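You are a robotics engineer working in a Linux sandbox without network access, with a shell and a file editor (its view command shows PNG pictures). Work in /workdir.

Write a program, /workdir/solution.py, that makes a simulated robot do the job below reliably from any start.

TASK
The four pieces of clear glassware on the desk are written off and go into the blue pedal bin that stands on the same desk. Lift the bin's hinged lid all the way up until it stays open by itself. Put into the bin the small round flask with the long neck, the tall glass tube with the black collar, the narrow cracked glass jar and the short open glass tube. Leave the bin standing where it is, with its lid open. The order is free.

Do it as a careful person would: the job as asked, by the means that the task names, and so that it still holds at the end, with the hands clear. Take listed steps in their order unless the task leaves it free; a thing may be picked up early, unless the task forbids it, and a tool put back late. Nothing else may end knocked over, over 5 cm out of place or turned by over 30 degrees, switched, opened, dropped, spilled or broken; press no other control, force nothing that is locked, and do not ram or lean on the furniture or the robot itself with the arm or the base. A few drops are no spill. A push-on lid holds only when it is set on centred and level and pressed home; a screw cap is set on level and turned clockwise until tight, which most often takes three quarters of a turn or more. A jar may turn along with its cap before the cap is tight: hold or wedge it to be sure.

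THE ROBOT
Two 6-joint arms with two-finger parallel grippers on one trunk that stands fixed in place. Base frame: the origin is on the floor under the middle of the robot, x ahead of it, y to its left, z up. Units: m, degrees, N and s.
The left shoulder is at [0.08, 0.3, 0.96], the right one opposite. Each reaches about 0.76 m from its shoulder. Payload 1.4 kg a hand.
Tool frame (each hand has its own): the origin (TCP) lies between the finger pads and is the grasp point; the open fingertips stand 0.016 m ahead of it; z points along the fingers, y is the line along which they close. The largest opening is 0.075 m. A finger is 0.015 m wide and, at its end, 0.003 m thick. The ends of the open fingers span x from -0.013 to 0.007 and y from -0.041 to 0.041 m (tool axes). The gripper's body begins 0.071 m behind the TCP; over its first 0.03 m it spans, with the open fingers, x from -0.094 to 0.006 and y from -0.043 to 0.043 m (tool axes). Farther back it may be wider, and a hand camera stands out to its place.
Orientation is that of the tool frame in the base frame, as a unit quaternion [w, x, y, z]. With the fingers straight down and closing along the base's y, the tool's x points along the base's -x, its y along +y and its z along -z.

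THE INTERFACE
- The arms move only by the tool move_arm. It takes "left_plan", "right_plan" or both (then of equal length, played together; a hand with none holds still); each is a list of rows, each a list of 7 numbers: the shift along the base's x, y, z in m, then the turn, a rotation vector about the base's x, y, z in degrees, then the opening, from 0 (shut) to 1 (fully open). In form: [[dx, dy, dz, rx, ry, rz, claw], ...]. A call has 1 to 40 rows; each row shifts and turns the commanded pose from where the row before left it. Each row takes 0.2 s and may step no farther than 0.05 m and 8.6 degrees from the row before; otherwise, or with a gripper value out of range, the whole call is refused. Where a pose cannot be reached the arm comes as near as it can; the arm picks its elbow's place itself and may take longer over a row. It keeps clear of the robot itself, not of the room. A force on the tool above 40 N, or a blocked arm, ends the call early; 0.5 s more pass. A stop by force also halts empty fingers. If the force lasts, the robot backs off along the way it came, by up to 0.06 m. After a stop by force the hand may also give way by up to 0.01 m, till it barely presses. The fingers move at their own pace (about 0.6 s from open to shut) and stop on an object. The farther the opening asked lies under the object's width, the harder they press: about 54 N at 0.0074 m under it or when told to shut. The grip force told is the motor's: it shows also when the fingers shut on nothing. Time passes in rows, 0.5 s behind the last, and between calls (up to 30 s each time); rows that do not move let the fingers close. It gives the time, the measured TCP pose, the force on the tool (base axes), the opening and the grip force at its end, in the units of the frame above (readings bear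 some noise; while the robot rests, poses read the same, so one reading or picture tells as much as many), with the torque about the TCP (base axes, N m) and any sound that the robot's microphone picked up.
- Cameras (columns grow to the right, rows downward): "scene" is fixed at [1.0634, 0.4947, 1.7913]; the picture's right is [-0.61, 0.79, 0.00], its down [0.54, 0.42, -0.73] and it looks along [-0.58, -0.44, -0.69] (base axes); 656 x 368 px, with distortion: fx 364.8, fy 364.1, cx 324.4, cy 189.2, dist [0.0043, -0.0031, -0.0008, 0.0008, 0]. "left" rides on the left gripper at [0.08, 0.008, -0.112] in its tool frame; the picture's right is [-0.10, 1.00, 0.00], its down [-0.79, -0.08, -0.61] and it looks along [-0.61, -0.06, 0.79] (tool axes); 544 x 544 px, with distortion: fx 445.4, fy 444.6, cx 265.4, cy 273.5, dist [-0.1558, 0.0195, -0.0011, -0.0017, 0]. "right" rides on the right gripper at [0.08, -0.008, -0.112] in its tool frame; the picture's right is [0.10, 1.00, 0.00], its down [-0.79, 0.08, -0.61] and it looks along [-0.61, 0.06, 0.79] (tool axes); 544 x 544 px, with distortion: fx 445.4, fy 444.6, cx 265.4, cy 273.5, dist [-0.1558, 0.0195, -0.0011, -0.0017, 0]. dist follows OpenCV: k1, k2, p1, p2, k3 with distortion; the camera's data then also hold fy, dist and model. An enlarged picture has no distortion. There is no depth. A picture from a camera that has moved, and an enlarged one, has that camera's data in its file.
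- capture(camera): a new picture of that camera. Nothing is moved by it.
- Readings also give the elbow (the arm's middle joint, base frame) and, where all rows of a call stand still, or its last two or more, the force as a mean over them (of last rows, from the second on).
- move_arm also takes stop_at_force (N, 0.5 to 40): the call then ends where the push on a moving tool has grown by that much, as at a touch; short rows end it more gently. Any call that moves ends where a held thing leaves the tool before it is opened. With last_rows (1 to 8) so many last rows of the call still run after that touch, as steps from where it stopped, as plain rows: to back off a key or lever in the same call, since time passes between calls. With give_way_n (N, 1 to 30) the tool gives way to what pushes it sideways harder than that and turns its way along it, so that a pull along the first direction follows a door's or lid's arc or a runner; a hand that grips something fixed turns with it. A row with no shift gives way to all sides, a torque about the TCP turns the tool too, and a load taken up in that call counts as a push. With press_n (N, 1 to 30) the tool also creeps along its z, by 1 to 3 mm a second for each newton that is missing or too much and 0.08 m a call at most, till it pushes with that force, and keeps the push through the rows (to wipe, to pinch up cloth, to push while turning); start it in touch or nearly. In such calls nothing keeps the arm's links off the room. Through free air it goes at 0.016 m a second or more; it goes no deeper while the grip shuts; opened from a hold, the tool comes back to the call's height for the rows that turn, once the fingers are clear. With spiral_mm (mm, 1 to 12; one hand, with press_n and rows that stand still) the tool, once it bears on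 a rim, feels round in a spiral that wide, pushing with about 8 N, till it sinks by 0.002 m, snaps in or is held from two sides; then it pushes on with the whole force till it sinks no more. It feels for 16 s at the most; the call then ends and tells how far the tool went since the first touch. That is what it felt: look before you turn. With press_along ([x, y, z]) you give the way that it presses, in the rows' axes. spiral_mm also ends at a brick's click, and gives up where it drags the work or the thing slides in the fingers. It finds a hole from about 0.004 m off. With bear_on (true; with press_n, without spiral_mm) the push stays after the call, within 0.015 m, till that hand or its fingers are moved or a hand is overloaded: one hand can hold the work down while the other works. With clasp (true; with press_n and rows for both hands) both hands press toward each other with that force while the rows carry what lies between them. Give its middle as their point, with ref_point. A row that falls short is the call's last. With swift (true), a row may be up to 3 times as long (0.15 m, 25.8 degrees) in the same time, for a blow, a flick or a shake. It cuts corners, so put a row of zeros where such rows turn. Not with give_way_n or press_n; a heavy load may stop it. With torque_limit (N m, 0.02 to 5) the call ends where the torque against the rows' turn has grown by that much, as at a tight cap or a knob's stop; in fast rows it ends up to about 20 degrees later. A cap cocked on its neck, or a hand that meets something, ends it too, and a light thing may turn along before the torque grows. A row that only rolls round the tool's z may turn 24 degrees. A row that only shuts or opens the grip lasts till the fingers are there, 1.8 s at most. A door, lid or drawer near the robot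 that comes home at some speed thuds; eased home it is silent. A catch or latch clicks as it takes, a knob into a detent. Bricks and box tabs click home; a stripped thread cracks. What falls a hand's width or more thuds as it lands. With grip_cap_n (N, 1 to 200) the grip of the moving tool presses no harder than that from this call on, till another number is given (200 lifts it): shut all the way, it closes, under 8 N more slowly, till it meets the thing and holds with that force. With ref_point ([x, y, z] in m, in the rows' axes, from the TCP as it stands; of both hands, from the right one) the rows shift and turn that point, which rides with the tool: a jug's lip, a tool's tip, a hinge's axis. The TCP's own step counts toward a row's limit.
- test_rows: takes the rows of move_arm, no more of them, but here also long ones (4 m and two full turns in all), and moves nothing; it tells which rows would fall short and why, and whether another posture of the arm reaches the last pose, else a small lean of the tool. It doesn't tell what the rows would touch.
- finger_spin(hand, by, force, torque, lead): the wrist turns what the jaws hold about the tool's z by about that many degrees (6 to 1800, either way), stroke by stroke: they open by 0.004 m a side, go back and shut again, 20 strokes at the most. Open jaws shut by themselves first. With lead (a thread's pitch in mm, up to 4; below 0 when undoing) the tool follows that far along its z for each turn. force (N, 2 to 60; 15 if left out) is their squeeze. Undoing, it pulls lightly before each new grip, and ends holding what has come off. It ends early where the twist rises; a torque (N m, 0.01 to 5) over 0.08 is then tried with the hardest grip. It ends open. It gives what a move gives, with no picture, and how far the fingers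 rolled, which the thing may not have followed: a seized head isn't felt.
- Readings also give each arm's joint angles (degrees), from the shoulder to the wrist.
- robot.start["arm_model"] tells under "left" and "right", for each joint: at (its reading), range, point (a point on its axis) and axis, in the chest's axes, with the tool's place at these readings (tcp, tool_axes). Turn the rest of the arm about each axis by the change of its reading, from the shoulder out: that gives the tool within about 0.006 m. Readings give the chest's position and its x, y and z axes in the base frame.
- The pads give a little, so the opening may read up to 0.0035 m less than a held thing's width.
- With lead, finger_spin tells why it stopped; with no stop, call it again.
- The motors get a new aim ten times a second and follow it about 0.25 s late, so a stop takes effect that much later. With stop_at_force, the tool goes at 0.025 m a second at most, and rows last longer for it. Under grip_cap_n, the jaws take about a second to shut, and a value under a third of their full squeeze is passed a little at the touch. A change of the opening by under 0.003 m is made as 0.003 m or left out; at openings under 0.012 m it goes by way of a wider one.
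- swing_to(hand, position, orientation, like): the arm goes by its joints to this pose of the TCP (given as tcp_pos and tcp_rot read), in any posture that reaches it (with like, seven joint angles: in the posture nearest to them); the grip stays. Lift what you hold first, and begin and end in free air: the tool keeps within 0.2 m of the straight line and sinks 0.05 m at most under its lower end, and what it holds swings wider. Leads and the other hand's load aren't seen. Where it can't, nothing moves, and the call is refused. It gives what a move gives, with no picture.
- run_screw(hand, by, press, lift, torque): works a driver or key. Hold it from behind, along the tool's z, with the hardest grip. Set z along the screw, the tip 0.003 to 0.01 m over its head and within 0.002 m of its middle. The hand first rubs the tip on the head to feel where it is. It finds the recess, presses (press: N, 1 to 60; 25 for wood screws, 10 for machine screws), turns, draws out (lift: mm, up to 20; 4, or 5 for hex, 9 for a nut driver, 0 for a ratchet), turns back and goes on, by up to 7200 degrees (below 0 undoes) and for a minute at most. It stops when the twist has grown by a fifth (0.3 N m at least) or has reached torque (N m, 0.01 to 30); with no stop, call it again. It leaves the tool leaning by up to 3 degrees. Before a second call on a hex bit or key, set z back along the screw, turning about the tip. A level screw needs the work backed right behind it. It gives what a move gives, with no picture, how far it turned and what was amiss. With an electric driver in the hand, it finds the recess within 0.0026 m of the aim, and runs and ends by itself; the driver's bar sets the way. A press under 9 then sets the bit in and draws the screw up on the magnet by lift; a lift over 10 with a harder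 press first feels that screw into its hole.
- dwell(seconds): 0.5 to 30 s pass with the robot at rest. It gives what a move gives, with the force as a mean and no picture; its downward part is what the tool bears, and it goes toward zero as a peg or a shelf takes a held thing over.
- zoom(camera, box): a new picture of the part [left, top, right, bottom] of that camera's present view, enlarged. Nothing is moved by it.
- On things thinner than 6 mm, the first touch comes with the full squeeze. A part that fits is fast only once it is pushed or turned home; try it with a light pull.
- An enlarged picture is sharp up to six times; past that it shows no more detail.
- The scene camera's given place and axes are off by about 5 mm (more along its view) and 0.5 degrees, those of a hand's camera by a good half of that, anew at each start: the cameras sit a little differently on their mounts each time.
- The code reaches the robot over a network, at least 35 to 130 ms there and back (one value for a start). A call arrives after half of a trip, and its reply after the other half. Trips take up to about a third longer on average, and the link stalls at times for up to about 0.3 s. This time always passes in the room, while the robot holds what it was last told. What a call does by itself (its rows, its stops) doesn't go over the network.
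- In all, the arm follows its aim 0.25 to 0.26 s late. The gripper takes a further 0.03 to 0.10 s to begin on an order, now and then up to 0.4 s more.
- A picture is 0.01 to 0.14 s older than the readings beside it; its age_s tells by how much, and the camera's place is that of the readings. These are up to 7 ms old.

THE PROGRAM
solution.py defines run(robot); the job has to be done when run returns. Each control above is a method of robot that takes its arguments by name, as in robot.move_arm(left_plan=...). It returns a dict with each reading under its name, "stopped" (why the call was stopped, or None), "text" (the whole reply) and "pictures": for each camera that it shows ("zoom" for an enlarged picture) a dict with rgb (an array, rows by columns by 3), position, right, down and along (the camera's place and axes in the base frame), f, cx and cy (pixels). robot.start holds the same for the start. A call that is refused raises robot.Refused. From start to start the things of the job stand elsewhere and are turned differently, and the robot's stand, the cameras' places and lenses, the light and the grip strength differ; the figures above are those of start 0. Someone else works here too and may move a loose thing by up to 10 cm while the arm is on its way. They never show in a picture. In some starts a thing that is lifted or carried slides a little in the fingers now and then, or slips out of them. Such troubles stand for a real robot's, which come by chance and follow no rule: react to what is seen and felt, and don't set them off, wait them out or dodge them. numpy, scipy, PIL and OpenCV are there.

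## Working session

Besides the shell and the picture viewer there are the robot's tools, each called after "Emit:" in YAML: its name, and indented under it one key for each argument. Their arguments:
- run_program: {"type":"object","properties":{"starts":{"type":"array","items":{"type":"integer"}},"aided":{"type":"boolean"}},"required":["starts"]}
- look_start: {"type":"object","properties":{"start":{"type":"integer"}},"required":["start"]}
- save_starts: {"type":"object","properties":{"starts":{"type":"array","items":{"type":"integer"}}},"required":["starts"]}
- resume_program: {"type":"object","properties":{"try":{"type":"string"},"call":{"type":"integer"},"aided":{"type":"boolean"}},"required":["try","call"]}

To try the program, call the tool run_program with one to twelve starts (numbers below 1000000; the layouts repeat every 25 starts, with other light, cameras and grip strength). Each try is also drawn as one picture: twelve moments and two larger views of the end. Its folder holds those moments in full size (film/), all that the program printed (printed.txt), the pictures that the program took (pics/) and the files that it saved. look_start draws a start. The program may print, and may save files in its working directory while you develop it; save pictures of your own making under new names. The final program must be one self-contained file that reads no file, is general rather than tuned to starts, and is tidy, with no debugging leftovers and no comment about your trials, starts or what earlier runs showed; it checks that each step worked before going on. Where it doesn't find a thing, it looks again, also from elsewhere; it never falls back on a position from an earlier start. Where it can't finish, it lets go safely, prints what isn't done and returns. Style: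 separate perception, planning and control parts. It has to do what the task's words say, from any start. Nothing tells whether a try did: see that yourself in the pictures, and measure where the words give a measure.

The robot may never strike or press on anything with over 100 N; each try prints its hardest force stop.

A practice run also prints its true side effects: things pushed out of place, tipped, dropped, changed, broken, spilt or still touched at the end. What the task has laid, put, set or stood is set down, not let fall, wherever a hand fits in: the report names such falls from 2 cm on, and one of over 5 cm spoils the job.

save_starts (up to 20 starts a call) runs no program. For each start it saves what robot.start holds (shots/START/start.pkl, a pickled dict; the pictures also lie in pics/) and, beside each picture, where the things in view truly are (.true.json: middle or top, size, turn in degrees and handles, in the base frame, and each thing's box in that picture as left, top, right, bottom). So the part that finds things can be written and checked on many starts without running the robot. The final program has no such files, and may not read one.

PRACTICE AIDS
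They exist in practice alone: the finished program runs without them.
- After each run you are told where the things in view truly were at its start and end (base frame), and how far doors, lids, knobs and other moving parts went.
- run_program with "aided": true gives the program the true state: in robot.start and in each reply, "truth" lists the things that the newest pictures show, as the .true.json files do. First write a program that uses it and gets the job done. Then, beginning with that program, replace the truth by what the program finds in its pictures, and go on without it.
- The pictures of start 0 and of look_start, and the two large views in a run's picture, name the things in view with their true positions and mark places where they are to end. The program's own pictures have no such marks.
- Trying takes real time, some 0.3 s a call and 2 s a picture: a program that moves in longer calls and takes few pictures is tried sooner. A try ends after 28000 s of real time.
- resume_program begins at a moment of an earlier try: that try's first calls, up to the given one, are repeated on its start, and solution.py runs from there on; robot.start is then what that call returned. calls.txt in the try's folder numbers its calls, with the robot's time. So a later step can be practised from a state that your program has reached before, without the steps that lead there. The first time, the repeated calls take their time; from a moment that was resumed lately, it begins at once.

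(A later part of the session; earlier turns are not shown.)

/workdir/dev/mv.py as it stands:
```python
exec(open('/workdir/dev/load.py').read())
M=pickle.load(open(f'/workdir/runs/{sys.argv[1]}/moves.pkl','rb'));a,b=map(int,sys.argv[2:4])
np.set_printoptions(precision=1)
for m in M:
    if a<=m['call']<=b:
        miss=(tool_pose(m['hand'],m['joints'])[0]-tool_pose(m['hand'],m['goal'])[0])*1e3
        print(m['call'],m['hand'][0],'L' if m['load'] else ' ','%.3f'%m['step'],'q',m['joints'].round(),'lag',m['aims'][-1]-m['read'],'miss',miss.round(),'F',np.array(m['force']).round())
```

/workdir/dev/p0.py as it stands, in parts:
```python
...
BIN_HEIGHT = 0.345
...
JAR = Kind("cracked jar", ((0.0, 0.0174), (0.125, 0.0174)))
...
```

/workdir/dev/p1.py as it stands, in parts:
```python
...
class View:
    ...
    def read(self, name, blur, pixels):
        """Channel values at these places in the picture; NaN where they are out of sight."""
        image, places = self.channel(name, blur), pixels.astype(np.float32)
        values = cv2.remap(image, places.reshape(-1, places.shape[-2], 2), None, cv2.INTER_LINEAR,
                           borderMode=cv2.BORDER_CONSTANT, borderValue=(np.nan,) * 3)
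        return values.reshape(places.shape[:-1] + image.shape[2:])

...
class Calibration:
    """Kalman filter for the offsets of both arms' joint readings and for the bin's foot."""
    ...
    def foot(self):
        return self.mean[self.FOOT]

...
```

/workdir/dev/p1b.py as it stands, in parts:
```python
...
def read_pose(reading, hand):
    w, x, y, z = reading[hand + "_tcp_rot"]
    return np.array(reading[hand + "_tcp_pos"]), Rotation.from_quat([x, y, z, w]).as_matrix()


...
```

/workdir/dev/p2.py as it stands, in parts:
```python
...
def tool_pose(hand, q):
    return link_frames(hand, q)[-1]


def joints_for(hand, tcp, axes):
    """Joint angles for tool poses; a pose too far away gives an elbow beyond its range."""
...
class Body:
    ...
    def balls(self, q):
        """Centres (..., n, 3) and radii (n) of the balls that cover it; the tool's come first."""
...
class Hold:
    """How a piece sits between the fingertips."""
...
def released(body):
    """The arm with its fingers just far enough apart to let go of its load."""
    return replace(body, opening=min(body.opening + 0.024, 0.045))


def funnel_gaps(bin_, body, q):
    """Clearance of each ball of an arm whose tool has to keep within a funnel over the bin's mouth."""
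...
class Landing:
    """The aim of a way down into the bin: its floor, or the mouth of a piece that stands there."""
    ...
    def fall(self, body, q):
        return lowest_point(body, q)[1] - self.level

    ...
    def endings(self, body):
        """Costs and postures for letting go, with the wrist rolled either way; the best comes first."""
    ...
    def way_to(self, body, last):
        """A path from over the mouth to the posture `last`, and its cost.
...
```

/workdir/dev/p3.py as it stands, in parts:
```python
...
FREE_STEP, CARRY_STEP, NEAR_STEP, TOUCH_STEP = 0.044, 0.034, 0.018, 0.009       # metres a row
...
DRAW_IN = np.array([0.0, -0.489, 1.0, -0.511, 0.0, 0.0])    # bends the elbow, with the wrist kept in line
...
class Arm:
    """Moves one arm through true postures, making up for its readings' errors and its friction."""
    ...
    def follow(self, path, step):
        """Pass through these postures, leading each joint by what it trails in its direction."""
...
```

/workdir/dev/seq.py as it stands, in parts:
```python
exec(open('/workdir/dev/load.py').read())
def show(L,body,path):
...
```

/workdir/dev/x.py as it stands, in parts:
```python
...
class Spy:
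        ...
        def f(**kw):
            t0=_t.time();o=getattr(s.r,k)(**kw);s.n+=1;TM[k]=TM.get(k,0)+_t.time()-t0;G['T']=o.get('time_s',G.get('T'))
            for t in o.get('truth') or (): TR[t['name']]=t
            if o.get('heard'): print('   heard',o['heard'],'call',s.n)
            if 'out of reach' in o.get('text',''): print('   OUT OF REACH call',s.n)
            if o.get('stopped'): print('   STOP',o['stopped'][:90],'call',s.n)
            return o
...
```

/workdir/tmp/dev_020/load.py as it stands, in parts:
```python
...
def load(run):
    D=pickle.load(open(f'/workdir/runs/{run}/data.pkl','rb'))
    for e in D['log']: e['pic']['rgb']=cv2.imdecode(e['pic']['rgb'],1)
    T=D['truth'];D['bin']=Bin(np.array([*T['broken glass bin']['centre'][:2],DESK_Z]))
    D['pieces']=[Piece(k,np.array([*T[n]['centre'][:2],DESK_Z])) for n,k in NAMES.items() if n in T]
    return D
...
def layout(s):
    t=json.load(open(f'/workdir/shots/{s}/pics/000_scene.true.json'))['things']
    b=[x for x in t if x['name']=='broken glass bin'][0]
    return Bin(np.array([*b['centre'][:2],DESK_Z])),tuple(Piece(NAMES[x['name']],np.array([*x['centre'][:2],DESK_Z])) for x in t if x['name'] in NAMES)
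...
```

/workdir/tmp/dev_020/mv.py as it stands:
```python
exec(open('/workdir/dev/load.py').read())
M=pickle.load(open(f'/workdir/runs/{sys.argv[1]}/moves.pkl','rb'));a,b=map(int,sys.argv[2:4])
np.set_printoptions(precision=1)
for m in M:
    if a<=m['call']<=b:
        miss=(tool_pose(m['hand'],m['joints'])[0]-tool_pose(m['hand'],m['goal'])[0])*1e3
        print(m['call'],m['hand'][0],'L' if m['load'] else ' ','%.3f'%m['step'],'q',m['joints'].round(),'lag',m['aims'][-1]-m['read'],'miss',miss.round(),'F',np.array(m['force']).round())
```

```bash
cd /workdir && cat dev/p1.py
```

```text
# ----------------------------------------------------------------------------
# Perception: pictures and outlines
# ----------------------------------------------------------------------------

COLOUR_MIX = np.array([[1 / 3, -0.45, -1.0], [1 / 3, 1.0, 0.0], [1 / 3, -0.55, 1.0]]) / [0.15, 0.03, 0.08]
PROFILE_TAPS = np.array([-2.0, -1.1, -0.5, 0.0, 0.5, 1.1, 2.0])


class View:
    """A picture with its camera, and the colour channels that outlines are sought in."""

    def __init__(self, picture):
        self.rgb = np.asarray(picture["rgb"], np.float32)
        self.place = np.array(picture["position"], float)
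        self.axes = Rotation.from_matrix(
            np.column_stack([picture[key] for key in ("right", "down", "along")])).as_matrix()
        self.focal = np.array([picture["f"], picture.get("fy") or picture["f"]])
        self.centre = np.array([picture["cx"], picture["cy"]])
        self.distortion = np.zeros(5) if picture.get("dist") is None else picture["dist"]
        self.hidden = np.zeros(self.rgb.shape[:2], np.uint8)
        self.channels = {}

    def move(self, shift, turn=np.eye(3)):
        self.place, self.axes = turn @ self.place + shift, turn @ self.axes

    def project(self, points):
        local = (points - self.place) @ self.axes
        depth = np.maximum(local[..., 2], 0.01)
        x, y = (np.clip(local[..., i] / depth, -1.3, 1.3) for i in (0, 1))
        k1, k2, p1, p2, k3 = self.distortion
        r = x * x + y * y
        gain = 1 + r * (k1 + r * (k2 + r * k3)) + 2 * p1 * y + 2 * p2 * x
        return stack(x * gain + p2 * r, y * gain + p1 * r) * self.focal + self.centre

    def pixel_size(self, points):
        return norm(points - self.place) / self.focal[0]

    def shows(self, points):
        return np.isfinite(self.sample("shade", 1, points))

    def hide(self, centres, radii):
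        """Ignore the part of the picture that the hull of these balls covers."""
        circle = ring(12)[:, :2] @ self.axes[:, :2].T
        pixels = self.project(centres[:, None] + (radii[:, None, None] + 0.002) * circle)
        cv2.fillConvexPoly(self.hidden, cv2.convexHull(pixels.reshape(-1, 2).astype(np.int32)), 1)

    def channel(self, name, blur):
        """`blue` marks the bin and `shade` what is dark; `colour` is brightness, greenness and blueness."""
        blur = max(round(2 * blur) / 2, 0.8)
        if (name, blur) not in self.channels:
            smooth = cv2.GaussianBlur(self.rgb, (0, 0), blur)
            pixels = self.rgb[:int(0.74 * len(smooth)):4, ::4].reshape(-1, 3)
            if name == "blue":
                white = np.median(pixels[pixels[:, 0] >= np.percentile(pixels[:, 0], 85)], axis=0)
                image = smooth @ ([-0.5, -0.5, 1.0] / (white + 1))
            elif name == "shade":
                image = -np.log(smooth.max(2) + 8)
            else:
                usual = np.percentile(np.log(pixels + 8) @ COLOUR_MIX, [80, 50, 50], axis=0).diagonal()
                image = np.log(smooth + 8) @ COLOUR_MIX - usual
            image[self.hidden > 0] = np.nan
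            self.channels[name, blur] = image.astype(np.float32)
        return self.channels[name, blur]

    def read(self, name, blur, pixels):
        """Channel values at these places in the picture; NaN where they are out of sight."""
        image, places = self.channel(name, blur), pixels.astype(np.float32)
        values = cv2.remap(image, places.reshape(-1, places.shape[-2], 2), None, cv2.INTER_LINEAR,
                           borderMode=cv2.BORDER_CONSTANT, borderValue=(np.nan,) * 3)
        return values.reshape(places.shape[:-1] + image.shape[2:])

    def sample(self, name, blur, points):
        return self.read(name, blur, self.project(points))

    def profiles(self, width, points, across):
        """The colour on lines, and its changes over twice `width` pixels to either side of them."""
        middles = self.project(points)
        reach = width * unit(self.project(points + 0.001 * across) - middles)
        taps = [self.read("colour", 0.3 * width, middles + tap * reach) for tap in PROFILE_TAPS]
        features = np.concatenate([taps[3] / 4, *np.diff(taps, axis=0)], -1)
        return features / np.sqrt(1 + np.abs(features))

    def step(self, name, width, points, inward):
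        """Rise of a channel across edges, over `width` pixels to either side."""
        reach = width * self.pixel_size(points)[..., None] * inward
        return (self.sample(name, 0.6 * width, points + reach)
                - self.sample(name, 0.6 * width, points - reach))

    def nearest_step(self, name, least, points, inward):
        """Where a channel rises most near these edge points; NaN where it rises by under `least`."""
        offsets = np.linspace(-6, 6, 49)[:, None] * self.pixel_size(points)
        line = points + offsets[..., None] * inward
        rise = self.step(name, 1.2, line, inward)
        peak = np.nan_to_num(rise).argmax(0)
        sound = (rise.max(0) > least) & (peak > 0) & (peak < len(line) - 1)
        return np.where(sound[:, None], line[peak, np.arange(len(points))], np.nan)

    def ridge(self, name, width, points, across):
        """How far a channel stands out along lines, above both of their sides."""
        reach = width * self.pixel_size(points)[..., None] * across
        on, left, right = (self.sample(name, 0.4 * width, points + s * reach) for s in (0, -1, 1))
        return on - np.maximum(left, right)


def ring(count):
    angles = np.linspace(0, 2 * np.pi, count, endpoint=False)
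    return stack(np.cos(angles), np.sin(angles), 0.0)


def facing(eye, foot, axis):
    """Unit vectors across an axis, towards and beside the eye; the eye's distance and height."""
    height = np.einsum("...i,...i", eye - foot, axis)[..., None]
    toward = eye - foot - height * axis
    distance = norm(toward)[..., None]
    return toward / distance, np.cross(axis, toward / distance), distance, height


def silhouette(eye, foot, axis, heights, radii, slopes=0.0):
    """Points on both flanks of a solid of revolution, with their inward directions."""
    toward, beside, distance, level = facing(eye, foot, axis)
    cosine = np.clip((radii + slopes * (level - heights)) / distance, -1, 1)[..., None]
    toward, beside, foot, axis = (v[..., None, :] for v in (toward, beside, foot, axis))
    outward = np.stack([cosine * toward + s * np.sqrt(1 - cosine ** 2) * beside for s in (-1, 1)])
    points = foot + heights[:, None] * axis + radii[:, None] * outward
    inward = unit(np.multiply(slopes, np.ones_like(radii))[:, None] * axis - outward)
    return np.concatenate(points, -2), np.concatenate(inward, -2)


def arc(eye, foot, axis, height, radius, angles):
    """Points on a circle about an axis (angle 0 is nearest the eye), with directions across it."""
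    toward, beside, _, _ = facing(eye, foot, axis)
    cosine, sine = np.cos(angles)[:, None], np.sin(angles)[:, None]
    toward, beside = toward[..., None, :], beside[..., None, :]
    points = (foot + height * axis)[..., None, :] + radius * (cosine * toward + sine * beside)
    return points, unit(np.cross(points - eye, cosine * beside - sine * toward))


def backing(rise, full):
    """How well measured rises bear out an outline, from -1 to 1; 0 where nothing is seen."""
    return np.nan_to_num(np.clip(rise / full, -1, 1))


# ----------------------------------------------------------------------------
# Perception: glassware
# ----------------------------------------------------------------------------

# A small classifier for colour profiles across a line. Each row is one unit, in hundredths: its
# weights for the profile, its bias, and its votes for a glass flank and for a glass rim.
GLASS_UNITS = np.array([
    [ 126,  -32, -174,    3,   -5,  -21,   -7,  -14, -115,   15,  -24,  -96,
      -26,   -4,   45,   -2,  -18,  106,    9,    5,   83,  144,   21, -297],
    [  25, -106,  -46,  203,    9,   29,  -37,  -33,   -6,  -13,  -42,   19,
       20,  -39,   -7,   19,  -42,  -15,    6,  -39,  -20,   65, -226,   -4],
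    [  10,  -31,  -28,   92,   26,    6,   -1,   26,   58, -203,   16,   83,
       13,   15,   49,   30,  -10,  -16,    9,  -13,   10,    7,  223,  -43],
    [ -25,  320,  110,  -11,   30,    5,  -12,   27,  -12,   -7,   30,  -50,
        6,   44,   27,   36,   17,   27,   26,   -1,    9,  -54, -215, -233],
    [-155, -101,  -59,  -15,    6,  -39,  -72,   21,  -22, -159,   18,  -15,
       66,   31,   65,   44,   23,   74,    3,    5,   19, -132, -302,  -60],
    [ -42,   -7,  -16,  -56,   12,  -20,  -36,   13,  -62, -160,   41, -110,
      149,   16,   73,   50,   34,  111,   36,   21,   47,   -7,  234,  114],
    [  71,   83,  -43,   19,  -17,   71,   25,   21,   96,  -31,   31,  102,
       30,   30,  -40,  -16,   31,  -30,  -18,   41,  -18,   39,  -45,  191],
    [  37, -264,  -81,   20,   -6,   -4,   17,   32,   40,   39,   97,   77,
       37,   71,   68,   38,   56,   42,  -11,   14,  -31,  109,  184, -235],
    [ -43,   51,   -7,  -66,  -24,   -2,  146,  -25,   33,  370,  -43,   68,
     -110,   -3,   10,    1,   -3,   -1,   -8,   -5,    7,   -7,  370,  111],
    [  28,   76,   53,   34,   -4,  -52,   38,   -9, -130,   50,   14, -115,
      -58,   16,  124,  -23,    5,  143,  -14,    8,   96,  -15,    4,  260],
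    [  26, -170,  -59, -132,  -32,   -6,  175,  -17,   46,  251,   -9,   46,
      -33,  -36,    6,    5,   11,   35,    4,    4,    7,  132, -337,  -86],
    [ 136,  -19,  -67,   -2,   78,   35,    0,   88,   37,   22,  123,   86,
      -39,  -28,  -54,   32,  -59,  -31,   17,  -62,  -29,  128,   -8,  267],
], np.float32) / 100
GLASS_BIAS = (-0.46, -0.75)
FLANK, RIM = 0, 1


def glass_backing(view, part, width, points, inward):
    """How well the picture bears out a glass flank or rim at these points; 0 where nothing is seen."""
    active = np.maximum(view.profiles(width, points, inward) @ GLASS_UNITS[:, :-3].T + GLASS_UNITS[:, -3], 0)
    return np.nan_to_num(np.tanh((active @ GLASS_UNITS[:, part - 2] + GLASS_BIAS[part]) / 2) + 0.3)


def glass_outline(eye, kind, foot, axis, heights):
    """Points on the clear flanks and on both rims of such pieces, with directions into the glass."""
    angles = np.linspace(0.1, 2 * np.pi + 0.1, max(14, len(heights)), endpoint=False)
    rims = []
    for rim, inward in zip(kind.rims, (axis, -axis)):
        points, across = arc(eye, foot, axis, *rim, angles)
        rims.append((points, across * np.sign((across * inward[..., None, :]).sum(-1, keepdims=True))))
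    heights = heights[np.searchsorted(kind.collar, heights) != 1]
    return (silhouette(eye, foot, axis, heights, kind.radius(heights), kind.slope(heights)),
            [np.concatenate(parts, -2) for parts in zip(*rims)])


def paint_backing(view, kind, foot, axis, width):
    """The near edges of a piece's black collar, or its dark line."""
    def near_side(height, spread):
        return arc(view.place, foot, axis, height, kind.radius(height) + 0.0003, np.linspace(-spread, spread, 11))

    if kind.collar:
        (lower, down), upper = (near_side(height, 1.2) for height in kind.collar)
        return (backing(view.step("shade", width, lower, -down), 0.5)
                + backing(view.step("shade", width, *upper), 0.5)).mean(-1) / 2
    if kind.mark:
        full = 0.00035 / (width * view.pixel_size(foot).mean())
        return backing(view.ridge("shade", 1.3 * width, *near_side(kind.mark, 1.2)), full).clip(0).mean(-1)
    return 0.0


def glass_score(view, kind, foot, axis, width, heights=None):
    """Agreement of the picture with such pieces, by their flanks, rims and paint."""
    heights = np.linspace(0.06, 0.97, 10) * kind.length if heights is None else heights
    flanks, rims = glass_outline(view.place, kind, foot, axis, heights)
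    return (0.5 * glass_backing(view, FLANK, width, *flanks).mean(-1)
            + 0.5 * glass_backing(view, RIM, width, *rims).mean(-1)
            + 0.25 * paint_backing(view, kind, foot, axis, width))


def fit_piece(view, guess, shifts, tilts, pivot):
    """The piece near `guess` that fits the picture best, and its score for the part in sight.

    The rows of `shifts` and `tilts` are the doubts about its place and about its axis, which
    turns round the height `pivot`.
    """
    kind, pixel = guess.kind, view.pixel_size(guess.at(pivot))

    def poses(p):
        axis = unit(guess.axis + p[..., len(shifts):] @ tilts)
        return guess.at(pivot) + p[..., :len(shifts)] @ shifts - pivot * axis, axis

    def search(score, start, scatter):
        steps, _ = minimise(lambda z: 0.015 * np.square(start + z @ scatter).sum(1)
                            - score(*poses(start + z @ scatter)),
                            0 * start, np.ones(len(start)), size=60, rounds=9, first=700)
        return start + steps @ scatter

    def scatter(along, across):
        """The doubt that is left along and across the line of sight."""
        sight = unit(guess.at(pivot) - view.place)
        moves = np.vstack([np.hstack([shifts / along, np.cross(shifts, sight) / across, 0 * shifts]),
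                           np.hstack([0 * tilts, 0 * tilts, np.cross(tilts, sight) / (15 * across)])])
        return np.linalg.cholesky(np.linalg.inv(np.eye(len(moves)) + moves @ moves.T)).T

    best = search(lambda *pose: glass_score(view, kind, *pose, max(0.003 / pixel, 2.0)),
                  np.zeros(len(shifts) + len(tilts)), scatter(1.0, 1.0))
    heights = np.linspace(0.04, 0.97, 36) * kind.length
    in_sight = view.shows(Piece(kind, *poses(best)).at(heights))
    if in_sight.sum() < 6:
        return guess, 0.0
    heights, width = np.linspace(*heights[in_sight][[0, -1]], 28), max(0.0011 / pixel, 1.5)
    for doubts in ((0.008, 0.002), (0.005, 0.0004)):
        best = search(lambda *pose: glass_score(view, kind, *pose, width, heights), best, scatter(*doubts))
    score = glass_score(view, kind, *poses(best[None]), width, heights)[0]
    return Piece(kind, *poses(best)), score / (0.5 + 0.25 * in_sight[[0, -1]].sum())


def fit_resting(view, guess, spread, tilt):
    """Fit a piece on the desk; `spread` is the doubt along x, y and z, `tilt` that of its axis."""
    tilts = np.radians(tilt) * np.linalg.svd(guess.axis[None])[2][1:]
    return fit_piece(view, guess, np.diag(spread), tilts, 0.7 * guess.kind.length)


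def fit_held(view, guess, tcp, axes):
    """Fit a piece between a tool's pads, where it can slide along itself and swing."""
    across, normal = np.cross(guess.axis, axes[:, 1]), axes[:, 1]
    return fit_piece(view, guess, np.array([0.008 * guess.axis, 0.003 * across, 0.0008 * normal]),
                     np.array([0.06 * across, 0.015 * normal]), (tcp - guess.foot) @ guess.axis)


def resting_poses(kind, places, lying):
    """Feet and axes of pieces that stand, or lie in any direction, at these places."""
    if not lying:
        return places, np.broadcast_to(UP, places.shape)
    belly, radius = max(kind.profile, key=lambda ring: ring[1])
    droop = np.arcsin((radius - kind.radius(kind.length)) / (kind.length - belly))
    axes = np.cos(droop) * ring(36) - np.sin(droop) * UP
    feet = places[:, None] + radius * UP - belly * axes - (kind.length / 2 - belly) * axes * [1, 1, 0]
    return feet.reshape(-1, 3), np.tile(axes, (len(places), 1))


def find_pieces(view, kinds, allowed, middle, reach, lying):
    """Scored candidates for pieces that rest at the `allowed` places within `reach` (x, y) of `middle`."""
    pitch = 0.008 if lying else 0.005
    places = middle + stack(*np.meshgrid(*(np.arange(-r, r, pitch) for r in reach)), 0.0).reshape(-1, 3)
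    places = places[view.shows(places + 0.03 * UP) & allowed(places)]
    found = []
    for kind in kinds if len(places) else ():
        feet, axes = resting_poses(kind, places, lying)
        width = 0.8 * pitch / view.pixel_size(places.mean(0))
        scores = np.concatenate([glass_score(view, kind, feet[i:i + 4000], axes[i:i + 4000], width)
                                 for i in range(0, len(feet), 4000)])
        for _ in range(4 if lying else 3):
            guess = Piece(kind, feet[scores.argmax()], axes[scores.argmax()])
            if scores.max() > 0.15:
                found.append(fit_resting(view, guess, (pitch, pitch, 0.003), 5.0 if lying else 0.8))
            scores[norm(feet - guess.foot) < 0.025] = -1.0
    return found


def same_thing(eye, piece, other):
    """Whether two pieces overlap, or have ends on one line of sight."""
    ends, other_ends = (p.at(np.array([0.0, p.kind.length])) - eye for p in (piece, other))
    off_line = norm(np.cross(ends[:, None], unit(other_ends)))
    return norm(piece.middle - other.middle) < 0.03 or off_line.min() < 0.009


def distinct(eye, candidates, least):
    """The pieces, by kind, that together score most over `least`, each a different thing."""
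    def choose(kinds):
        chosen = []
        for kind in kinds:
            free = [(piece, score) for piece, score in candidates if piece.kind is kind and score > least
                    and not any(same_thing(eye, piece, other) for other, _ in chosen)]
            chosen += sorted(free, key=lambda pair: -pair[1])[:1]
        return chosen

    best = max(map(choose, permutations(KINDS)), key=lambda chosen: sum(score - least for _, score in chosen))
    return {piece.kind: piece for piece, _ in best}


# ----------------------------------------------------------------------------
# Perception: the bin
# ----------------------------------------------------------------------------

def body_outline(eye, foot, axis):
    """The edges of the bin's blue body (flanks, band, plinth), with directions into the blue."""
    heights = np.linspace(0.04, BAND_FOOT - 0.01, 20)
    angles = np.linspace(-0.85, 0.85, 20) * np.arccos(BODY_RADIUS / facing(eye, foot, axis)[2].min())
    flanks = silhouette(eye, foot, axis, heights, np.full(len(heights), BODY_RADIUS))
    band, down = arc(eye, foot, axis, BAND_FOOT, BODY_RADIUS + 0.0005, angles)
    plinth, under = arc(eye, foot, axis, PLINTH_TOP, BODY_RADIUS + 0.0005, angles)
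    return np.concatenate([flanks[0], band, plinth], -2), np.concatenate([flanks[1], down, -under], -2)


def body_score(view, foot, axis, width, full=0.15):
    """Agreement of the picture with the bin's body: blue flanks, and dark rings at both ends."""
    points, inward = body_outline(view.place, foot, axis)
    edges = backing(view.step("blue", width, points, inward), full)
    edges[..., 40:] *= view.step("shade", width, points[..., 40:, :], inward[..., 40:, :]) < 0.2
    return edges.mean(-1)


def mouth_outline(eye, foot, axis):
    """The inner edge of the open bin's rim as seen from above, with directions into the dark."""
    spokes = unit(np.cross(axis[..., None, :], ring(90)))
    points = (foot + BIN_HEIGHT * axis)[..., None, :] + MOUTH_RADIUS * spokes
    return points, unit(np.cross(np.cross(axis[..., None, :], spokes), points - eye))


def mouth_score(view, foot, axis, width):
    return backing(view.step("shade", width, *mouth_outline(view.place, foot, axis)), 0.6).mean(-1)


Edge = namedtuple("Edge", "outline score channel least_rise")
BODY_EDGE = Edge(body_outline, body_score, "blue", 0.05)
MOUTH_EDGE = Edge(mouth_outline, mouth_score, "shade", 0.25)


def fit_bin_foot(view, desk):
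    """Where the bin stands on the desk, and the score of that fit."""
    x, y = np.meshgrid(np.arange(0.45, 0.9, 0.005), np.arange(-0.6, 0.6, 0.005))
    feet = stack(x.ravel(), y.ravel(), desk)
    feet = feet[norm((feet - view.place)[:, :2]) > 0.3]
    wall = arc(view.place, feet, UP, 0.3, BODY_RADIUS, np.linspace(-1, 1, 7))[0]
    feet = feet[np.argsort(-backing(view.sample("blue", 2.0, wall), 0.25).mean(1))[:3000]]
    best, cost = minimise(lambda p: -body_score(view, stack(*p.T, desk), UP, 1.2, full=0.3),
                          feet[body_score(view, feet, UP, 1.6).argmax(), :2], [0.003, 0.003],
                          size=48, rounds=8)
    return np.array([*best, desk]), -cost


def lid_score(view, foot, headings, angles, width):
    """Agreement of the picture with the lid's blue outline and the black tab, pedal and hinge."""
    def placed(local):
        return foot + apply(turn_about(2, headings), local)

    shell = np.vstack([radius * ring(32) + [0.0, -BIN_RADIUS, height] for radius, height in LID_RINGS])
    lid, compass = placed(lid_to_bin(shell, angles)), ring(24)[:, :2]
    edge = np.take_along_axis(lid, (view.project(lid) @ compass.T).argmax(1)[..., None], 1)
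    score = backing(view.step("blue", width, edge, -compass @ view.axes[:, :2].T), 0.3).mean(1)
    across = np.array([-0.06, -0.03, -0.015, 0.0, 0.015, 0.03, 0.06])
    for black_part in (lid_to_bin(stack(across, 0.01 - TAB_END, 0.005), angles),
                       stack(across, -0.155, 0.035),
                       stack(across, np.sqrt(0.127 ** 2 - across ** 2), BAND_FOOT - 0.008)):
        shade = view.sample("shade", 1.0, placed(black_part))
        contrast = shade[:, 1:-1] - np.maximum(shade[:, :1], shade[:, -1:])
        score += 0.12 * np.maximum(backing(contrast, 0.6).mean(1), 0)
    return score


def fit_lid(views, bin_):
    """The bin with the heading and lid angle that the pictures show, and the score of that fit."""
    def cost(p, reach):
        scores = [lid_score(view, bin_.foot, p[:, :1], p[:, 1:], reach / view.pixel_size(bin_.foot + HINGE))
                  for view in views]
        return 0.003 * np.abs(p[:, 0] - bin_.heading) - sum(scores)

    headings, angles = np.meshgrid(bin_.heading + np.arange(-40, 41, 5), np.arange(0, 100, 2.5))
    grid = stack(headings.ravel(), angles.ravel())
    best, value = minimise(lambda p: cost(p, 0.004), grid[cost(grid, 0.008).argmin()], [3, 2],
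                           size=48, rounds=8)
    return replace(bin_, heading=best[0], lid=float(np.clip(best[1], 0, LID_STOP))), -value


# The outline of an open finger as its hand's camera sees it, in millimetres: the far edge of
# the pad as (x, z), and the outer edge of the front face as (y from the pad, z).
PAD_EDGE = np.array([(-4.6, 15), (-9.2, 10), (-17.3, 1), (-24.9, -11), (-32.6, -24), (-42.3, -37)])
OUTER_EDGE = np.array([(3.4, 15), (4.5, 9), (5.8, 2), (7.3, -8), (10.9, -18), (14.9, -27), (19.8, -39)])


def mount_error(view, tcp, axes, opening):
    """How far a hand camera sits from its stated place (tool axes), from where its fingers show."""
    points, inward = [], []
    for side in (-1, 1):
        pad = stack(PAD_EDGE[:, 0], 0.0, PAD_EDGE[:, 1]), side
        outer = stack(5.0, side * OUTER_EDGE[:, 0], OUTER_EDGE[:, 1]), -side
        for corners, sign in (pad, outer):
            corners = corners / 1000 + [0.0, side * opening / 2 - 0.0005, 0.0]
            across = unit(np.cross(corners[1:] - CAMERA_PLACE, np.diff(corners, axis=0)))
            across *= sign * np.sign(across[:, 1:2])
            points += [corners[:-1] + share * np.diff(corners, axis=0) for share in (0.25, 0.75)]
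            inward += [across, across]
    points, inward = np.vstack(points), np.vstack(inward) @ axes.T

    def score(errors, width):
        edges = tcp + (points - errors[:, None]) @ axes.T
        return backing(view.step("shade", width, edges, inward), 1.5).mean(1)

    best = np.zeros(3)
    for width, spread in ((5.0, 0.003), (1.5, 0.001)):
        best, _ = minimise(lambda errors: 200 * np.square(errors).sum(1) - score(errors, width),
                           best, np.full(3, spread), size=60, rounds=10, first=400)
    return best


def reading_error(hand, q, offsets):
    """Shift and turn that take the tool's pose as read at `q` to its true pose."""
    (read, read_axes), (tcp, axes) = tool_pose(hand, q), tool_pose(hand, q + offsets)
    turn = axes @ read_axes.T
    return tcp - turn @ read, turn


class Calibration:
    """Kalman filter for the offsets of both arms' joint readings and for the bin's foot."""
    JOINT_DOUBT = (0.7, 0.6, 0.8, 2.0, 1.5, 3.0)
    DRIFT = 0.25                # of each offset from one posture to the next
    FOOT = np.arange(12, 15)

    def __init__(self):
        self.mean = np.append(np.zeros(14), DESK_Z)
        self.covariance = np.diag(np.square(2 * self.JOINT_DOUBT + (0.0, 0.0, 0.002)))

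    @staticmethod
    def joints_of(hand):
        return 6 * HANDS.index(hand) + np.arange(6)

    @property
    def foot(self):
        return self.mean[self.FOOT]

    def offsets(self, hand):
        return self.mean[self.joints_of(hand)]

    def place_bin(self, foot, doubt):
        self.mean[self.FOOT] = foot
        self.covariance[self.FOOT[:2], self.FOOT[:2]] += doubt ** 2

    def observe(self, view, hand, q, edge):
        """Take in a hand camera's uncorrected view of an edge of the bin; False if it does not show."""
        used = np.concatenate([self.joints_of(hand), self.FOOT])
        self.covariance[used[:6], used[:6]] += self.DRIFT ** 2
        prior, doubt = self.mean[used], self.covariance[np.ix_(used, used)]

        def bin_as_read(states):
            shift, turn = reading_error(hand, q, states[..., :6])
            back = np.swapaxes(turn, -1, -2)
            return apply(back, states[..., 6:] - shift), back[..., 2]

        root = np.linalg.cholesky(doubt + np.diag(np.square([0.3] * 6 + [0.003] * 3)))
        best, spread = np.zeros(9), 1.0
        for width in (7.0, 3.0):
            best, _ = minimise(lambda z: 0.006 * np.square(z).sum(1)
                               - edge.score(view, *bin_as_read(prior + z @ root.T), width),
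                               best, np.full(9, spread), size=90, rounds=12, first=600)
            spread = 0.25
        state, nudges = prior + root @ best, np.diag(0.01 * np.sqrt(np.diag(doubt)))
        for _ in range(3):
            points, inward = edge.outline(view.place, *bin_as_read(np.vstack([state, state + nudges])))
            seen = view.nearest_step(edge.channel, edge.least_rise, points[0], inward[0])
            misses = np.einsum("...i,...i", seen - points, inward) / view.pixel_size(points)
            found = np.abs(misses[0]) < 4
            slopes = ((misses[0] - misses[1:]) / np.diag(nudges)[:, None]).T[found]
            noise = np.diag(9 + 9 * misses[0, found] ** 2)
            gain = self.covariance[:, used] @ slopes.T @ np.linalg.inv(slopes @ doubt @ slopes.T + noise)
            mean = self.mean + gain @ (misses[0, found] + slopes @ (state - prior))
            state = mean[used]
        if (np.abs(misses[0]) < 2).sum() < max(15, 0.5 * view.shows(points[0]).sum()):
            return False
        self.mean, self.covariance = mean, self.covariance - gain @ slopes @ self.covariance[used]
        return True
```

```bash
cd /workdir && grep -v "fit#\|slide err\|watch" runs/025_start29/printed.txt | cut -c1-230 | head -120; python3 dev/mv.py 025_start29 52 70
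```

```text
   found [('ta', 1.38), ('cr', 1.21), ('sh', 1.16), ('sh', 1.11), ('fl', 0.93), ('sh', 0.83)] missing []
   bin l blue True [ 0.2  0.1  0.1  0.2 -0.4 -1.5] [589, 48, 730]
   bin l blue True [-0.   0.2  0.1  0.3 -1.1 -1.8] [591, 51, 730]
   bin l blue True [-0.   0.2 -0.1  0.4 -0.8 -1.7] [590, 51, 730]
   bin r blue True [ 0.   0.1  0.1  0.1  0.4 -3.9] [589, 50, 730]
   bin r blue True [ 0.5  0.1  0.2  0.1  1.1 -3.6] [589, 49, 730]
   bin r blue True [ 0.7  0.2 -0.1  0.3  1.3 -3.7] [589, 48, 729]
LID right call 22 T 51
   shut 0.0 34.9
ROUTE short tube left 36.0 0.007 None call 36 T 97
   bin l shade True [-0.3  0.2  0.   0.3 -0.8 -1.8] [589, 49, 729]
   bin l shade True [-0.4  0.2  0.   0.3 -0.7 -1.7] [589, 49, 729]
   peek#1 []
   shut 0.0328 29.3
   load open 32.8 over 4 slant 38
   load open 32.8 over 4 slant 37
   STOP stopped in row 13 (left hand): the force on the tool passed its limit at 40 N (the reading call 57
Trouble: the left arm stopped: stopped in row 13 (left hand): the force on the tool passed its limit at 40 N (the readings are from after the stop); the commanded pose is now the measured one
   load open 32.8 over 3 slant 37
   LOW short h 30 plan 29 miss [1, 1, 1] gap [43 63 62] [4, 5, 5] site [27, -50] q [-26.  65.  29.  54.  25.  49.] F [8.4, -3.4, 2.8] err [-4, -5, -1] tilt 11 call 72
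   bin l shade True [-0.5  0.3  0.1  0.4 -0.7 -1.7] [589, 49, 729]
   peek#10 [('sh', [27, -45, -1], 0, [-3, -1, -2])]
ROUTE cracked jar left 36.0 0.007 None call 81 T 207
   shut 0.034 29.2
   load open 34.0 over 13 slant 36
   load open 33.8 over 11 slant 37
   LOW crack h 211 plan 24 miss [-8, -6, 14] gap [43 44 22] [0, 12, 12] site [86, -12] q [-25.  49.  27.  52. -21. -44.] F [-10.2, 3.7, 1.3] err [-2, -3, -3] tilt 27 call 101
Trouble: the cracked jar has stopped 212 mm from where it was to stand
   load open 33.8 over 12 slant 37
   LOW crack h 212 plan 25 miss [-9, -6, 26] gap [43 44 22] [-1, 13, 14] site [86, -12] q [-25.  50.  23.  54. -21. -43.] F [-1.2, 1.8, 7.7] err [-2, -4, -2] tilt 27 call 107
Trouble: the cracked jar has stopped 212 mm from where it was to stand
   STOP stopped in row 33 (left hand): the arm was blocked; the commanded pose is now the measured call 109
Trouble: the left arm stopped: stopped in row 33 (left hand): the arm was blocked; the commanded pose is now the measured one
   STOP stopped in row 12 (left hand): the arm was blocked; the commanded pose is now the measured call 110
Trouble: the left arm stopped: stopped in row 12 (left hand): the arm was blocked; the commanded pose is now the measured one
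   load open 33.8 over 10 slant 37
   LOW crack h 211 plan 24 miss [-6, -3, 16] gap [43 44 22] [1, 8, 11] site [91, -10] q [-25.  62.   1.  65. -21. -45.] F [-1.6, 0.7, 3.9] err [0, -3, -3] tilt 27 call 116
Trouble: the cracked jar has stopped 212 mm from where it was to stand
   OUT OF REACH call 117
   load open 33.8 over 12 slant 37
   OUT OF REACH call 121
   LOW crack h 214 plan 25 miss [-8, -3, 27] gap [43 44 22] [0, 11, 12] site [88, -6] q [-25.  61.   1.  65. -21. -43.] F [-1.4, 1.4, 4.8] err [-3, -5, -3] tilt 27 call 123
Trouble: the cracked jar has stopped 214 mm from where it was to stand
   STOP stopped in row 32 (left hand): the arm was blocked; the commanded pose is now the measured call 125
Trouble: the left arm stopped: stopped in row 32 (left hand): the arm was blocked; the commanded pose is now the measured one
   OUT OF REACH call 126
Trouble: the left arm did not arrive
   OUT OF REACH call 127
Trouble: the left arm did not arrive
   load open 33.8 over 12 slant 37
   LOW crack h 218 plan 25 miss [-8, -9, 31] gap [43 44 45] [0, 8, 14] site [90, -11] q [-26.  50.  25.  53. -23. -43.] F [-2.9, 2.2, 3.5] err [-2, -4, -1] tilt 28 call 133
Trouble: the cracked jar has stopped 219 mm from where it was to stand
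   OUT OF REACH call 135
Trouble: the left arm did not arrive
   load open 33.8 over 11 slant 37
   LOW crack h 22 plan 25 miss [-1, -2, -3] gap [43 63 62] [4, 4, 5] site [61, 15] q [-25.  63.  33.  50. -24. -45.] F [-6.4, 3.8, 1.0] err [-3, -2, -3] tilt 9 call 149
   bin l shade True [-0.5  0.2  0.1  0.4 -0.7 -1.7] [589, 49, 729]
   peek#48 [('sh', [26, -44, -1], 1, [-3, -1, -3]), ('cr', [62, 17, 0], 2, [-19, 5, -4])]
ROUTE flask left 60.0 0.007 None call 158 T 438
   shut 0.0135 25.9
   load open 13.5 over 6 slant 60
   load open 13.5 over 5 slant 60
   LOW flask h 2 plan 6 miss [3, -2, 11] gap [45 44 63] [2, 4, 5] site [24, 60] q [-28.  63.  33.  54. -48. -51.] F [8.7, -6.1, 6.0] err [-3, -2, -3] tilt 5 call 188
   bin l shade True [-0.4  0.3  0.1  0.4 -0.7 -1.8] [589, 49, 729]
   peek#56 [('sh', [26, -44, -1], 1, [-3, -1, -3]), ('cr', [62, 17, 1], 4, [-16, 4, -3]), ('fl', [16, 67, -1], 0, [0, 1, -2])]
ROUTE tall tube with the collar right 48.0 0.032 [ 0.489 -0.201  0.729] call 198 T 536
   shut 0.03 27.4
   load open 30.0 over 30 slant 50
   load open 30.0 over 31 slant 50
   LOW tall  h 0 plan 3 miss [2, 0, 3] F [-0.1, 0.2, 3.3] err [1, -1, -1] tilt 1 call 218
ROUTE tall tube with the collar left 48.0 0.032 None call 224 T 581
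   shut 0.0307 27.9
   load open 30.7 over 34 slant 48
   load open 30.7 over 34 slant 46
   LOW tall  h 16 plan 15 miss [3, -1, 5] gap [23 63 62] [7, 8, 8] site [-21, -79] q [-24.  65.  28.  55.  38.  42.] F [2.8, -1.5, 0.2] err [-2, -3, 0] tilt 3 call 252
   bin l shade False [-0.4  0.3  0.1  0.4 -0.7 -1.8] [589, 49, 729]
   peek#71 [('sh', [26, -43, -1], 1, [-3, 0, -2]), ('cr', [62, 18, 2], 5, [-16, 4, -3]), ('fl', [15, 66, 0], 0, [-1, 0, -1]), ('ta', [-23, -72, 0], 0, [-2, 1, -2])]
The flask is in the bin, let go from 3 mm.
The tall tube with the collar is in the bin, let go from 17 mm.
The cracked jar is in the bin, let go from 22 mm.
The short tube is in the bin, let go from 30 mm.
The lid stands open.
calls 263 {'move_arm': 1084, 'capture': 95, 'zoom': 10} T 668 cpu 196 t 1388
53 l L 0.034 q [-27.  28.  37.  60.  -3. -53.] lag [ 0.  -0.  -1.7  0.3  0.1 -0.3] miss [ -2.   2. -10.] F [ 4. -3.  3.]
56 l L 0.034 q [-27.  29.  36.  59.  -5. -56.] lag [ 0.3  1.2 -2.6  1.3  0.5 -0.4] miss [ 1. -0. -6.] F [-1.  0. -0.]
58 l L 0.009 q [-27.  29.  33.  61.  -4. -56.] lag [-0.3 -0.7 -0.5 -0.3  0.2 -0.5] miss [-2.  1. -1.] F [-1.  1. -3.]
59 l L 0.034 q [-27.  27.  37.  61.  -3. -50.] lag [ 0.1 -0.3 -1.3  0.   0.3  0. ] miss [ -1.   3. -10.] F [-6.  3. -8.]
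62 l L 0.034 q [-33.  32.  33.  58.  15.  72.] lag [ 0.1  1.  -1.4  0.4  0.   0.6] miss [-0.  0. -4.] F [-8.  5. -9.]
63 l L 0.018 q [-29.  49.  32.  53.  19.  56.] lag [ 0.2  0.3 -0.3 -0.3  0.1 -0.3] miss [ 2. -1. -1.] F [ 6. -4.  3.]
64 l L 0.009 q [-28.  50.  34.  50.  20.  51.] lag [ 0.2  1.6 -3.6  1.5  0.3 -0.1] miss [ 0. -0. -5.] F [ 6. -3.  3.]
65 l L 0.009 q [-27.  52.  32.  50.  21.  46.] lag [ 0.3  1.2 -2.2  0.6  0.3 -0.6] miss [-0. -1. -4.] F [-6.  3. -3.]
66 l L 0.009 q [-27.  55.  31.  49.  22.  41.] lag [ 0.2  0.7 -1.   0.2  0.3 -0.4] miss [ 2. -0. -2.] F [ 8. -4.  2.]
67 l L 0.009 q [-26.  56.  31.  48.  23.  36.] lag [ 0.2  1.2 -1.7  0.4  0.4 -0.4] miss [-0.  0. -0.] F [ 6. -3.  2.]
68 l L 0.009 q [-25.  58.  31.  47.  24.  36.] lag [ 0.1  1.4 -1.9  0.8  0.3 -0.2] miss [1. 1. 2.] F [-0. -1.  0.]
69 l L 0.009 q [-25.  60.  32.  48.  24.  38.] lag [-0.1  1.2 -3.4  1.6  0.3  0.5] miss [ -1.   0. -10.] F [ 6. -2.  1.]
70 l L 0.009 q [-26.  62.  31.  51.  25.  42.] lag [ 0.   1.2 -2.5  0.9  0.3  0.2] miss [-3. -1. -5.] F [-14.   7.  -3.]
```

```bash
cd /workdir && cat > dev/t.py <<'EOF'
exec(open('/workdir/dev/load.py').read())
b,ps=layout(int(sys.argv[1]));b=replace(b,lid=94);L=Landing(b)
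for slant in (36,42,48,60):
    body=Hold(slant,0.007).body('left',JAR)
    for c,last in L.endings(body):
        cost,path=L.way_to(body,last);rb=released(body)
        G=funnel_gaps(b,rb,path);cen,rad=rb.balls(path);over=cen[...,2]-b.foot[2]-BIN_HEIGHT
        k=np.abs(over[:,43]).argmin()
        print('slant',slant,'roll %.0f..%.0f'%(path[0,5],path[-1,5]),'end cost %.1f path cost %.1f'%(c,cost),'h %.0f'%(L.fall(body,path[-1])*1e3))
        if len(sys.argv)>2 or slant==36:
          for i in range(max(k-9,0),min(k+7,45),3):
            g=G[i]*1e3;print('    i%2d camz %4.0f cam %3.0f fing %3.0f(%d) palm %3.0f(%d) load %3.0f arm %3.0f(%d)'%(i,over[i,43]*1e3,g[43],g[:24].min(),g[:24].argmin(),g[24:43].min(),24+g[24:43].argmin(),g[44:53].min(),g[53:].min(),53+g[53:].argmin()),path[i].round())
        else: print('    min cam %.0f at rim %.0f'%(G[:,43].min()*1e3,G[k,43]*1e3))
EOF
OPENBLAS_NUM_THREADS=1 python3 dev/t.py 4
```

```text
slant 36 roll -45..-44 end cost 29.4 path cost 55.0 h 23
    i12 camz   52 cam  18 fing  22(22) palm  24(31) load  35 arm  34(53) [-25.  41.  34.  52. -11. -43.]
    i15 camz   36 cam  14 fing  18(22) palm  22(31) load  23 arm  26(64) [-25.  44.  31.  51. -14. -43.]
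    i18 camz   21 cam   5 fing  12(22) palm  17(31) load  11 arm  16(63) [-24.  48.  28.  51. -17. -42.]
    i21 camz   -1 cam   2 fing   9(22) palm  15(31) load   4 arm  11(63) [-24.  51.  26.  52. -20. -42.]
    i24 camz  -34 cam   5 fing  11(22) palm  18(31) load   7 arm  13(62) [-25.  54.  27.  52. -23. -43.]
    i27 camz  -46 cam   5 fing  11(22) palm  19(31) load  10 arm  13(62) [-25.  55.  28.  52. -23. -42.]
slant 36 roll 63..38 end cost 29.8 path cost 41.2 h 23
    i11 camz   58 cam  20 fing  25(3) palm  47(42) load  22 arm  73(63) [-31.  41.  35.  56.  15.  60.]
    i14 camz   39 cam  19 fing  23(7) palm  38(24) load  19 arm  63(63) [-31.  44.  34.  55.  15.  60.]
    i17 camz   20 cam  13 fing  17(11) palm  30(24) load  16 arm  54(63) [-30.  46.  33.  55.  16.  58.]
    i20 camz    1 cam   9 fing  15(15) palm  28(26) load  11 arm  47(62) [-29.  49.  31.  54.  18.  56.]
    i23 camz  -18 cam   8 fing  11(15) palm  28(26) load  11 arm  37(62) [-28.  51.  30.  53.  19.  51.]
    i26 camz  -37 cam   7 fing  13(21) palm  27(28) load  11 arm  31(62) [-27.  53.  30.  52.  20.  46.]
slant 42 roll -48..-46 end cost 29.0 path cost 40.3 h 23
    min cam 3 at rim 5
slant 42 roll 69..45 end cost 29.0 path cost 40.2 h 23
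    min cam 5 at rim 12
slant 48 roll -49..-45 end cost 29.8 path cost 41.0 h 23
    min cam 5 at rim 9
slant 48 roll 64..42 end cost 29.9 path cost 40.9 h 24
    min cam 6 at rim 14
slant 60 roll -55..-49 end cost 39.4 path cost 50.7 h 28
    min cam 6 at rim 14
slant 60 roll 61..47 end cost 39.6 path cost 50.8 h 28
    min cam 6 at rim 16
```

```bash
cd /workdir && python3 dev/mv.py 025_start29 96 150; sed -n 106,112p runs/025_start29/calls.txt | cut -c1-250
```

```text
96 l L 0.034 q [-27.  25.  37.  62.  -1. -46.] lag [-0.5  0.8 -0.8  0.   0.3 -0.8] miss [ 0.  3. -1.] F [ 4. -2.  6.]
99 l L 0.034 q [-27.  27.  37.  60.  -3. -50.] lag [ 0.2  0.1 -1.9  0.1  0.5 -0.3] miss [ -1.   0. -11.] F [-3.  3. -7.]
100 l L 0.018 q [-25.  49.  27.  52. -21. -44.] lag [ 0.   2.6 -0.2 -0.2 -1.9  0.6] miss [-8. -6. 14.] F [-10.   4.   1.]
102 l L 0.009 q [-27.  28.  33.  62.  -3. -50.] lag [-0.2 -1.1  0.5 -1.1  0.6 -0.7] miss [-2.  1.  0.] F [-4.  2. -7.]
105 l L 0.034 q [-27.  28.  34.  60.  -4. -47.] lag [ 0.1 -0.6 -0.4 -0.8 -0.4 -0.3] miss [-3.  1. -5.] F [-0. -1. -3.]
106 l L 0.018 q [-25.  50.  23.  54. -21. -43.] lag [-0.   1.7  3.7 -2.7 -2.3  0.6] miss [-9. -6. 26.] F [-1.  2.  8.]
108 l L 0.009 q [-27.  29.  31.  61.  -4. -48.] lag [-0.4 -2.2  2.3 -1.8  0.5 -0.6] miss [1. 1. 0.] F [ 0.  0. -4.]
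111 l L 0.034 q [-27.  44.   1.  77.  -3. -48.] lag [  0.1 -15.3  33.2 -17.4   0.2  -0.6] miss [ 0. -2.  3.] F [-3.  0.  0.]
114 l L 0.034 q [-27.  43.   1.  78.  -2. -45.] lag [  0.4 -15.7  33.4 -18.3   0.5   0.3] miss [-1. -2.  4.] F [ 0. -1.  1.]
115 l L 0.018 q [-25.  62.   1.  65. -21. -45.] lag [  0.  -10.1  25.3 -13.2  -0.9  -0.4] miss [-6. -3. 16.] F [-2.  1.  4.]
117 l L 0.009 q [-26.  57.   4.  67. -13. -44.] lag [ -1.6 -31.1  31.1  -7.6  11.7  -1.4] miss [  95.    5. -107.] F [-2.  2. -6.]
118 l L 0.034 q [-27.  43.   1.  76.  -3. -50.] lag [  0.6 -14.6  32.2 -16.6   0.3   0.1] miss [-2. -3. 13.] F [ 0. -1. -1.]
121 l L 0.034 q [-28.  41.   6.  72.  -3. -51.] lag [  1.2 -15.8  30.5 -11.2   2.    3.9] miss [ 15. -16.  20.] F [2. 0. 2.]
122 l L 0.018 q [-25.  61.   1.  65. -21. -43.] lag [ -0.2 -10.4  27.6 -15.1  -1.9  -0.1] miss [-8. -3. 27.] F [-1.  1.  5.]
124 l L 0.009 q [-28.  41.   2.  79.  -1. -47.] lag [  0.1 -17.   34.5 -18.5  -0.1  -0. ] miss [-4. -4. 13.] F [ 1.  0. -2.]
126 l L 0.034 q [ 6. 54.  4. 88.  6.  3.] lag [ -5.3 -83.4 113.8 -33.1  -6.8  -3.4] miss [265.  32.  36.] F [ 2.  1. -0.]
127 l L 0.034 q [ 5. 53.  3. 88.  4.  1.] lag [-31.9 -26.7  32.7 -27.9  -5.1 -47.5] miss [  63.  289. -125.] F [3. 1. 0.]
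128 l L 0.034 q [-28.  31.  26.  64.  -4. -47.] lag [ 1.2 -3.2  8.3 -4.6  2.1  0.7] miss [-1. -4. 10.] F [-9.  2. -8.]
131 l L 0.034 q [-28.  27.  30.  65.  -3. -46.] lag [ 1.3 -3.3  6.6 -3.9  2.3 -0.2] miss [-3. -3.  9.] F [ 3. -1.  2.]
132 l L 0.018 q [-26.  50.  25.  53. -23. -43.] lag [ 0.8  1.5  3.7 -2.1  0.2  0.6] miss [-8. -9. 31.] F [-3.  2.  4.]
134 l L 0.009 q [-28.  29.  26.  67.  -3. -46.] lag [ 1.  -4.8 10.4 -6.   2.2  0.1] miss [-6. -5. 17.] F [ 6. -2.  4.]
135 l L 0.034 q [-29.  31.  17.  70.  -4. -46.] lag [ 33.6 -10.1  91.7 -56.3   3.4  46.5] miss [ -20. -297.  373.] F [-2.  3. -3.]
136 l L 0.034 q [ -0. -29. 118.  55.   0.  -0.] lag [ 0.3  0.3 -0.  -0.9 -0.3  0.5] miss [-4. -1.  3.] F [2. 0. 4.]
137 l L 0.034 q [-27.  24.  38.  61.  -1. -46.] lag [ 0.1  0.9 -1.3 -0.2  0.  -0.2] miss [-1.  0. -0.] F [2. 0. 0.]
140 l L 0.018 q [-25.  50.  30.  50. -24. -41.] lag [-0.1  1.5 -2.4  0.9 -0.4  0.1] miss [-2. -2. -4.] F [ 7. -3.  3.]
141 l L 0.009 q [-25.  52.  31.  50. -25. -42.] lag [-0.2  1.8 -3.   1.5 -0.5 -0.4] miss [-0. -1. -5.] F [-1.  1. -1.]
142 l L 0.009 q [-25.  54.  32.  50. -26. -42.] lag [-0.1  1.9 -3.6  1.8 -0.2 -0.3] miss [-0. -0. -8.] F [ 3. -1.  1.]
143 l L 0.009 q [-26.  56.  31.  50. -26. -42.] lag [-0.1  1.5 -2.4  1.2 -0.4  0.5] miss [-0. -1. -8.] F [ 1.  0. -0.]
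144 l L 0.009 q [-26.  58.  30.  50. -27. -41.] lag [-0.2  1.2 -1.2  0.6 -0.7  0.3] miss [ 1. -1. -5.] F [0. 1. 2.]
145 l L 0.009 q [-26.  60.  29.  51. -27. -41.] lag [-0.1  0.3 -0.3  0.1  0.1 -0.4] miss [ 0.  0. -8.] F [-8.  4. -3.]
146 l L 0.009 q [-26.  60.  34.  49. -26. -42.] lag [ 0.1  2.3 -4.6  2.1  0.1 -0.2] miss [-3.  2. -9.] F [-13.   6.  -3.]
147 l L 0.009 q [-26.  62.  32.  50. -25. -44.] lag [ 0.5  1.7 -2.2  1.3  0.2 -0.5] miss [-1. -3. -1.] F [-0. -0. -0.]
148 l L 0.009 q [-25.  63.  33.  50. -24. -45.] lag [ 0.4  1.8 -2.5  1.6  0.  -0.5] miss [-1. -2. -3.] F [-6.  4.  1.]
106 268.7 s move_arm
107 268.8 s capture
108 275.1 s move_arm
109 284.5 s move_arm
110 289.9 s move_arm
111 298.6 s move_arm
112 298.6 s capture
```

```bash
cd /workdir && cat dev/p0.py dev/p1.py dev/p1b.py dev/p2.py dev/p3.py > solution.py && cat >> solution.py <<'EOF'

np.set_printoptions(precision=4,suppress=True,linewidth=170)
def run(robot):
    a=Arm(robot,'left',Calibration());a.claw=0.0
    def show(tag,r):
        a.reading=r;print(tag,'T',r['time_s'],r['left_joint angles'],r['left_tcp_pos'],r['left_force'],r['stopped'],'fk',tool_pose('left',a.read_joints)[0]-r['left_tcp_pos'])
    show('start',robot.start)
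    def swing(q):
        tcp,axes=tool_pose('left',q);x,y,z,w=Rotation.from_matrix(axes).as_quat()
        like=[-q[0],q[1],0.0,q[2],q[3],90-q[4],-q[5]]
        try: r=robot.swing_to(hand='left',position=tcp.tolist(),orientation=[w,x,y,z],like=[float(v) for v in like])
        except robot.Refused as e: print('refused',e);return
        print(r['text'][:700]);print('like',np.round(like,1),tcp);show('swing',r);a.command=tcp,axes;a.goal=q
        show('still',robot.move_arm(left_plan=[[0]*7]*2))
    q=joints_for('left',*read_pose(robot.start,'left'));print('unflipped',q)
    swing(q+max(34-q[2],0)*DRAW_IN)
    for d in (3,-3):
        a.follow(a.goal[None]+[0,-abs(d),0,d,0,0],TOUCH_STEP);show('follow',a.reading);print('lag',a.lag,'miss',a.miss)
    swing(a.read_joints)
    a.follow(np.linspace(a.joints,[-27,0,80,60,0,0],20),FREE_STEP);show('follow',a.reading);print('lag',a.lag,'miss',a.miss)
    swing(a.read_joints)
    swing(a.read_joints+[0,0,0,0,0,3])
EOF
python3 -c "import ast;ast.parse(open('/workdir/solution.py').read())"
```

```text
(no output)
```

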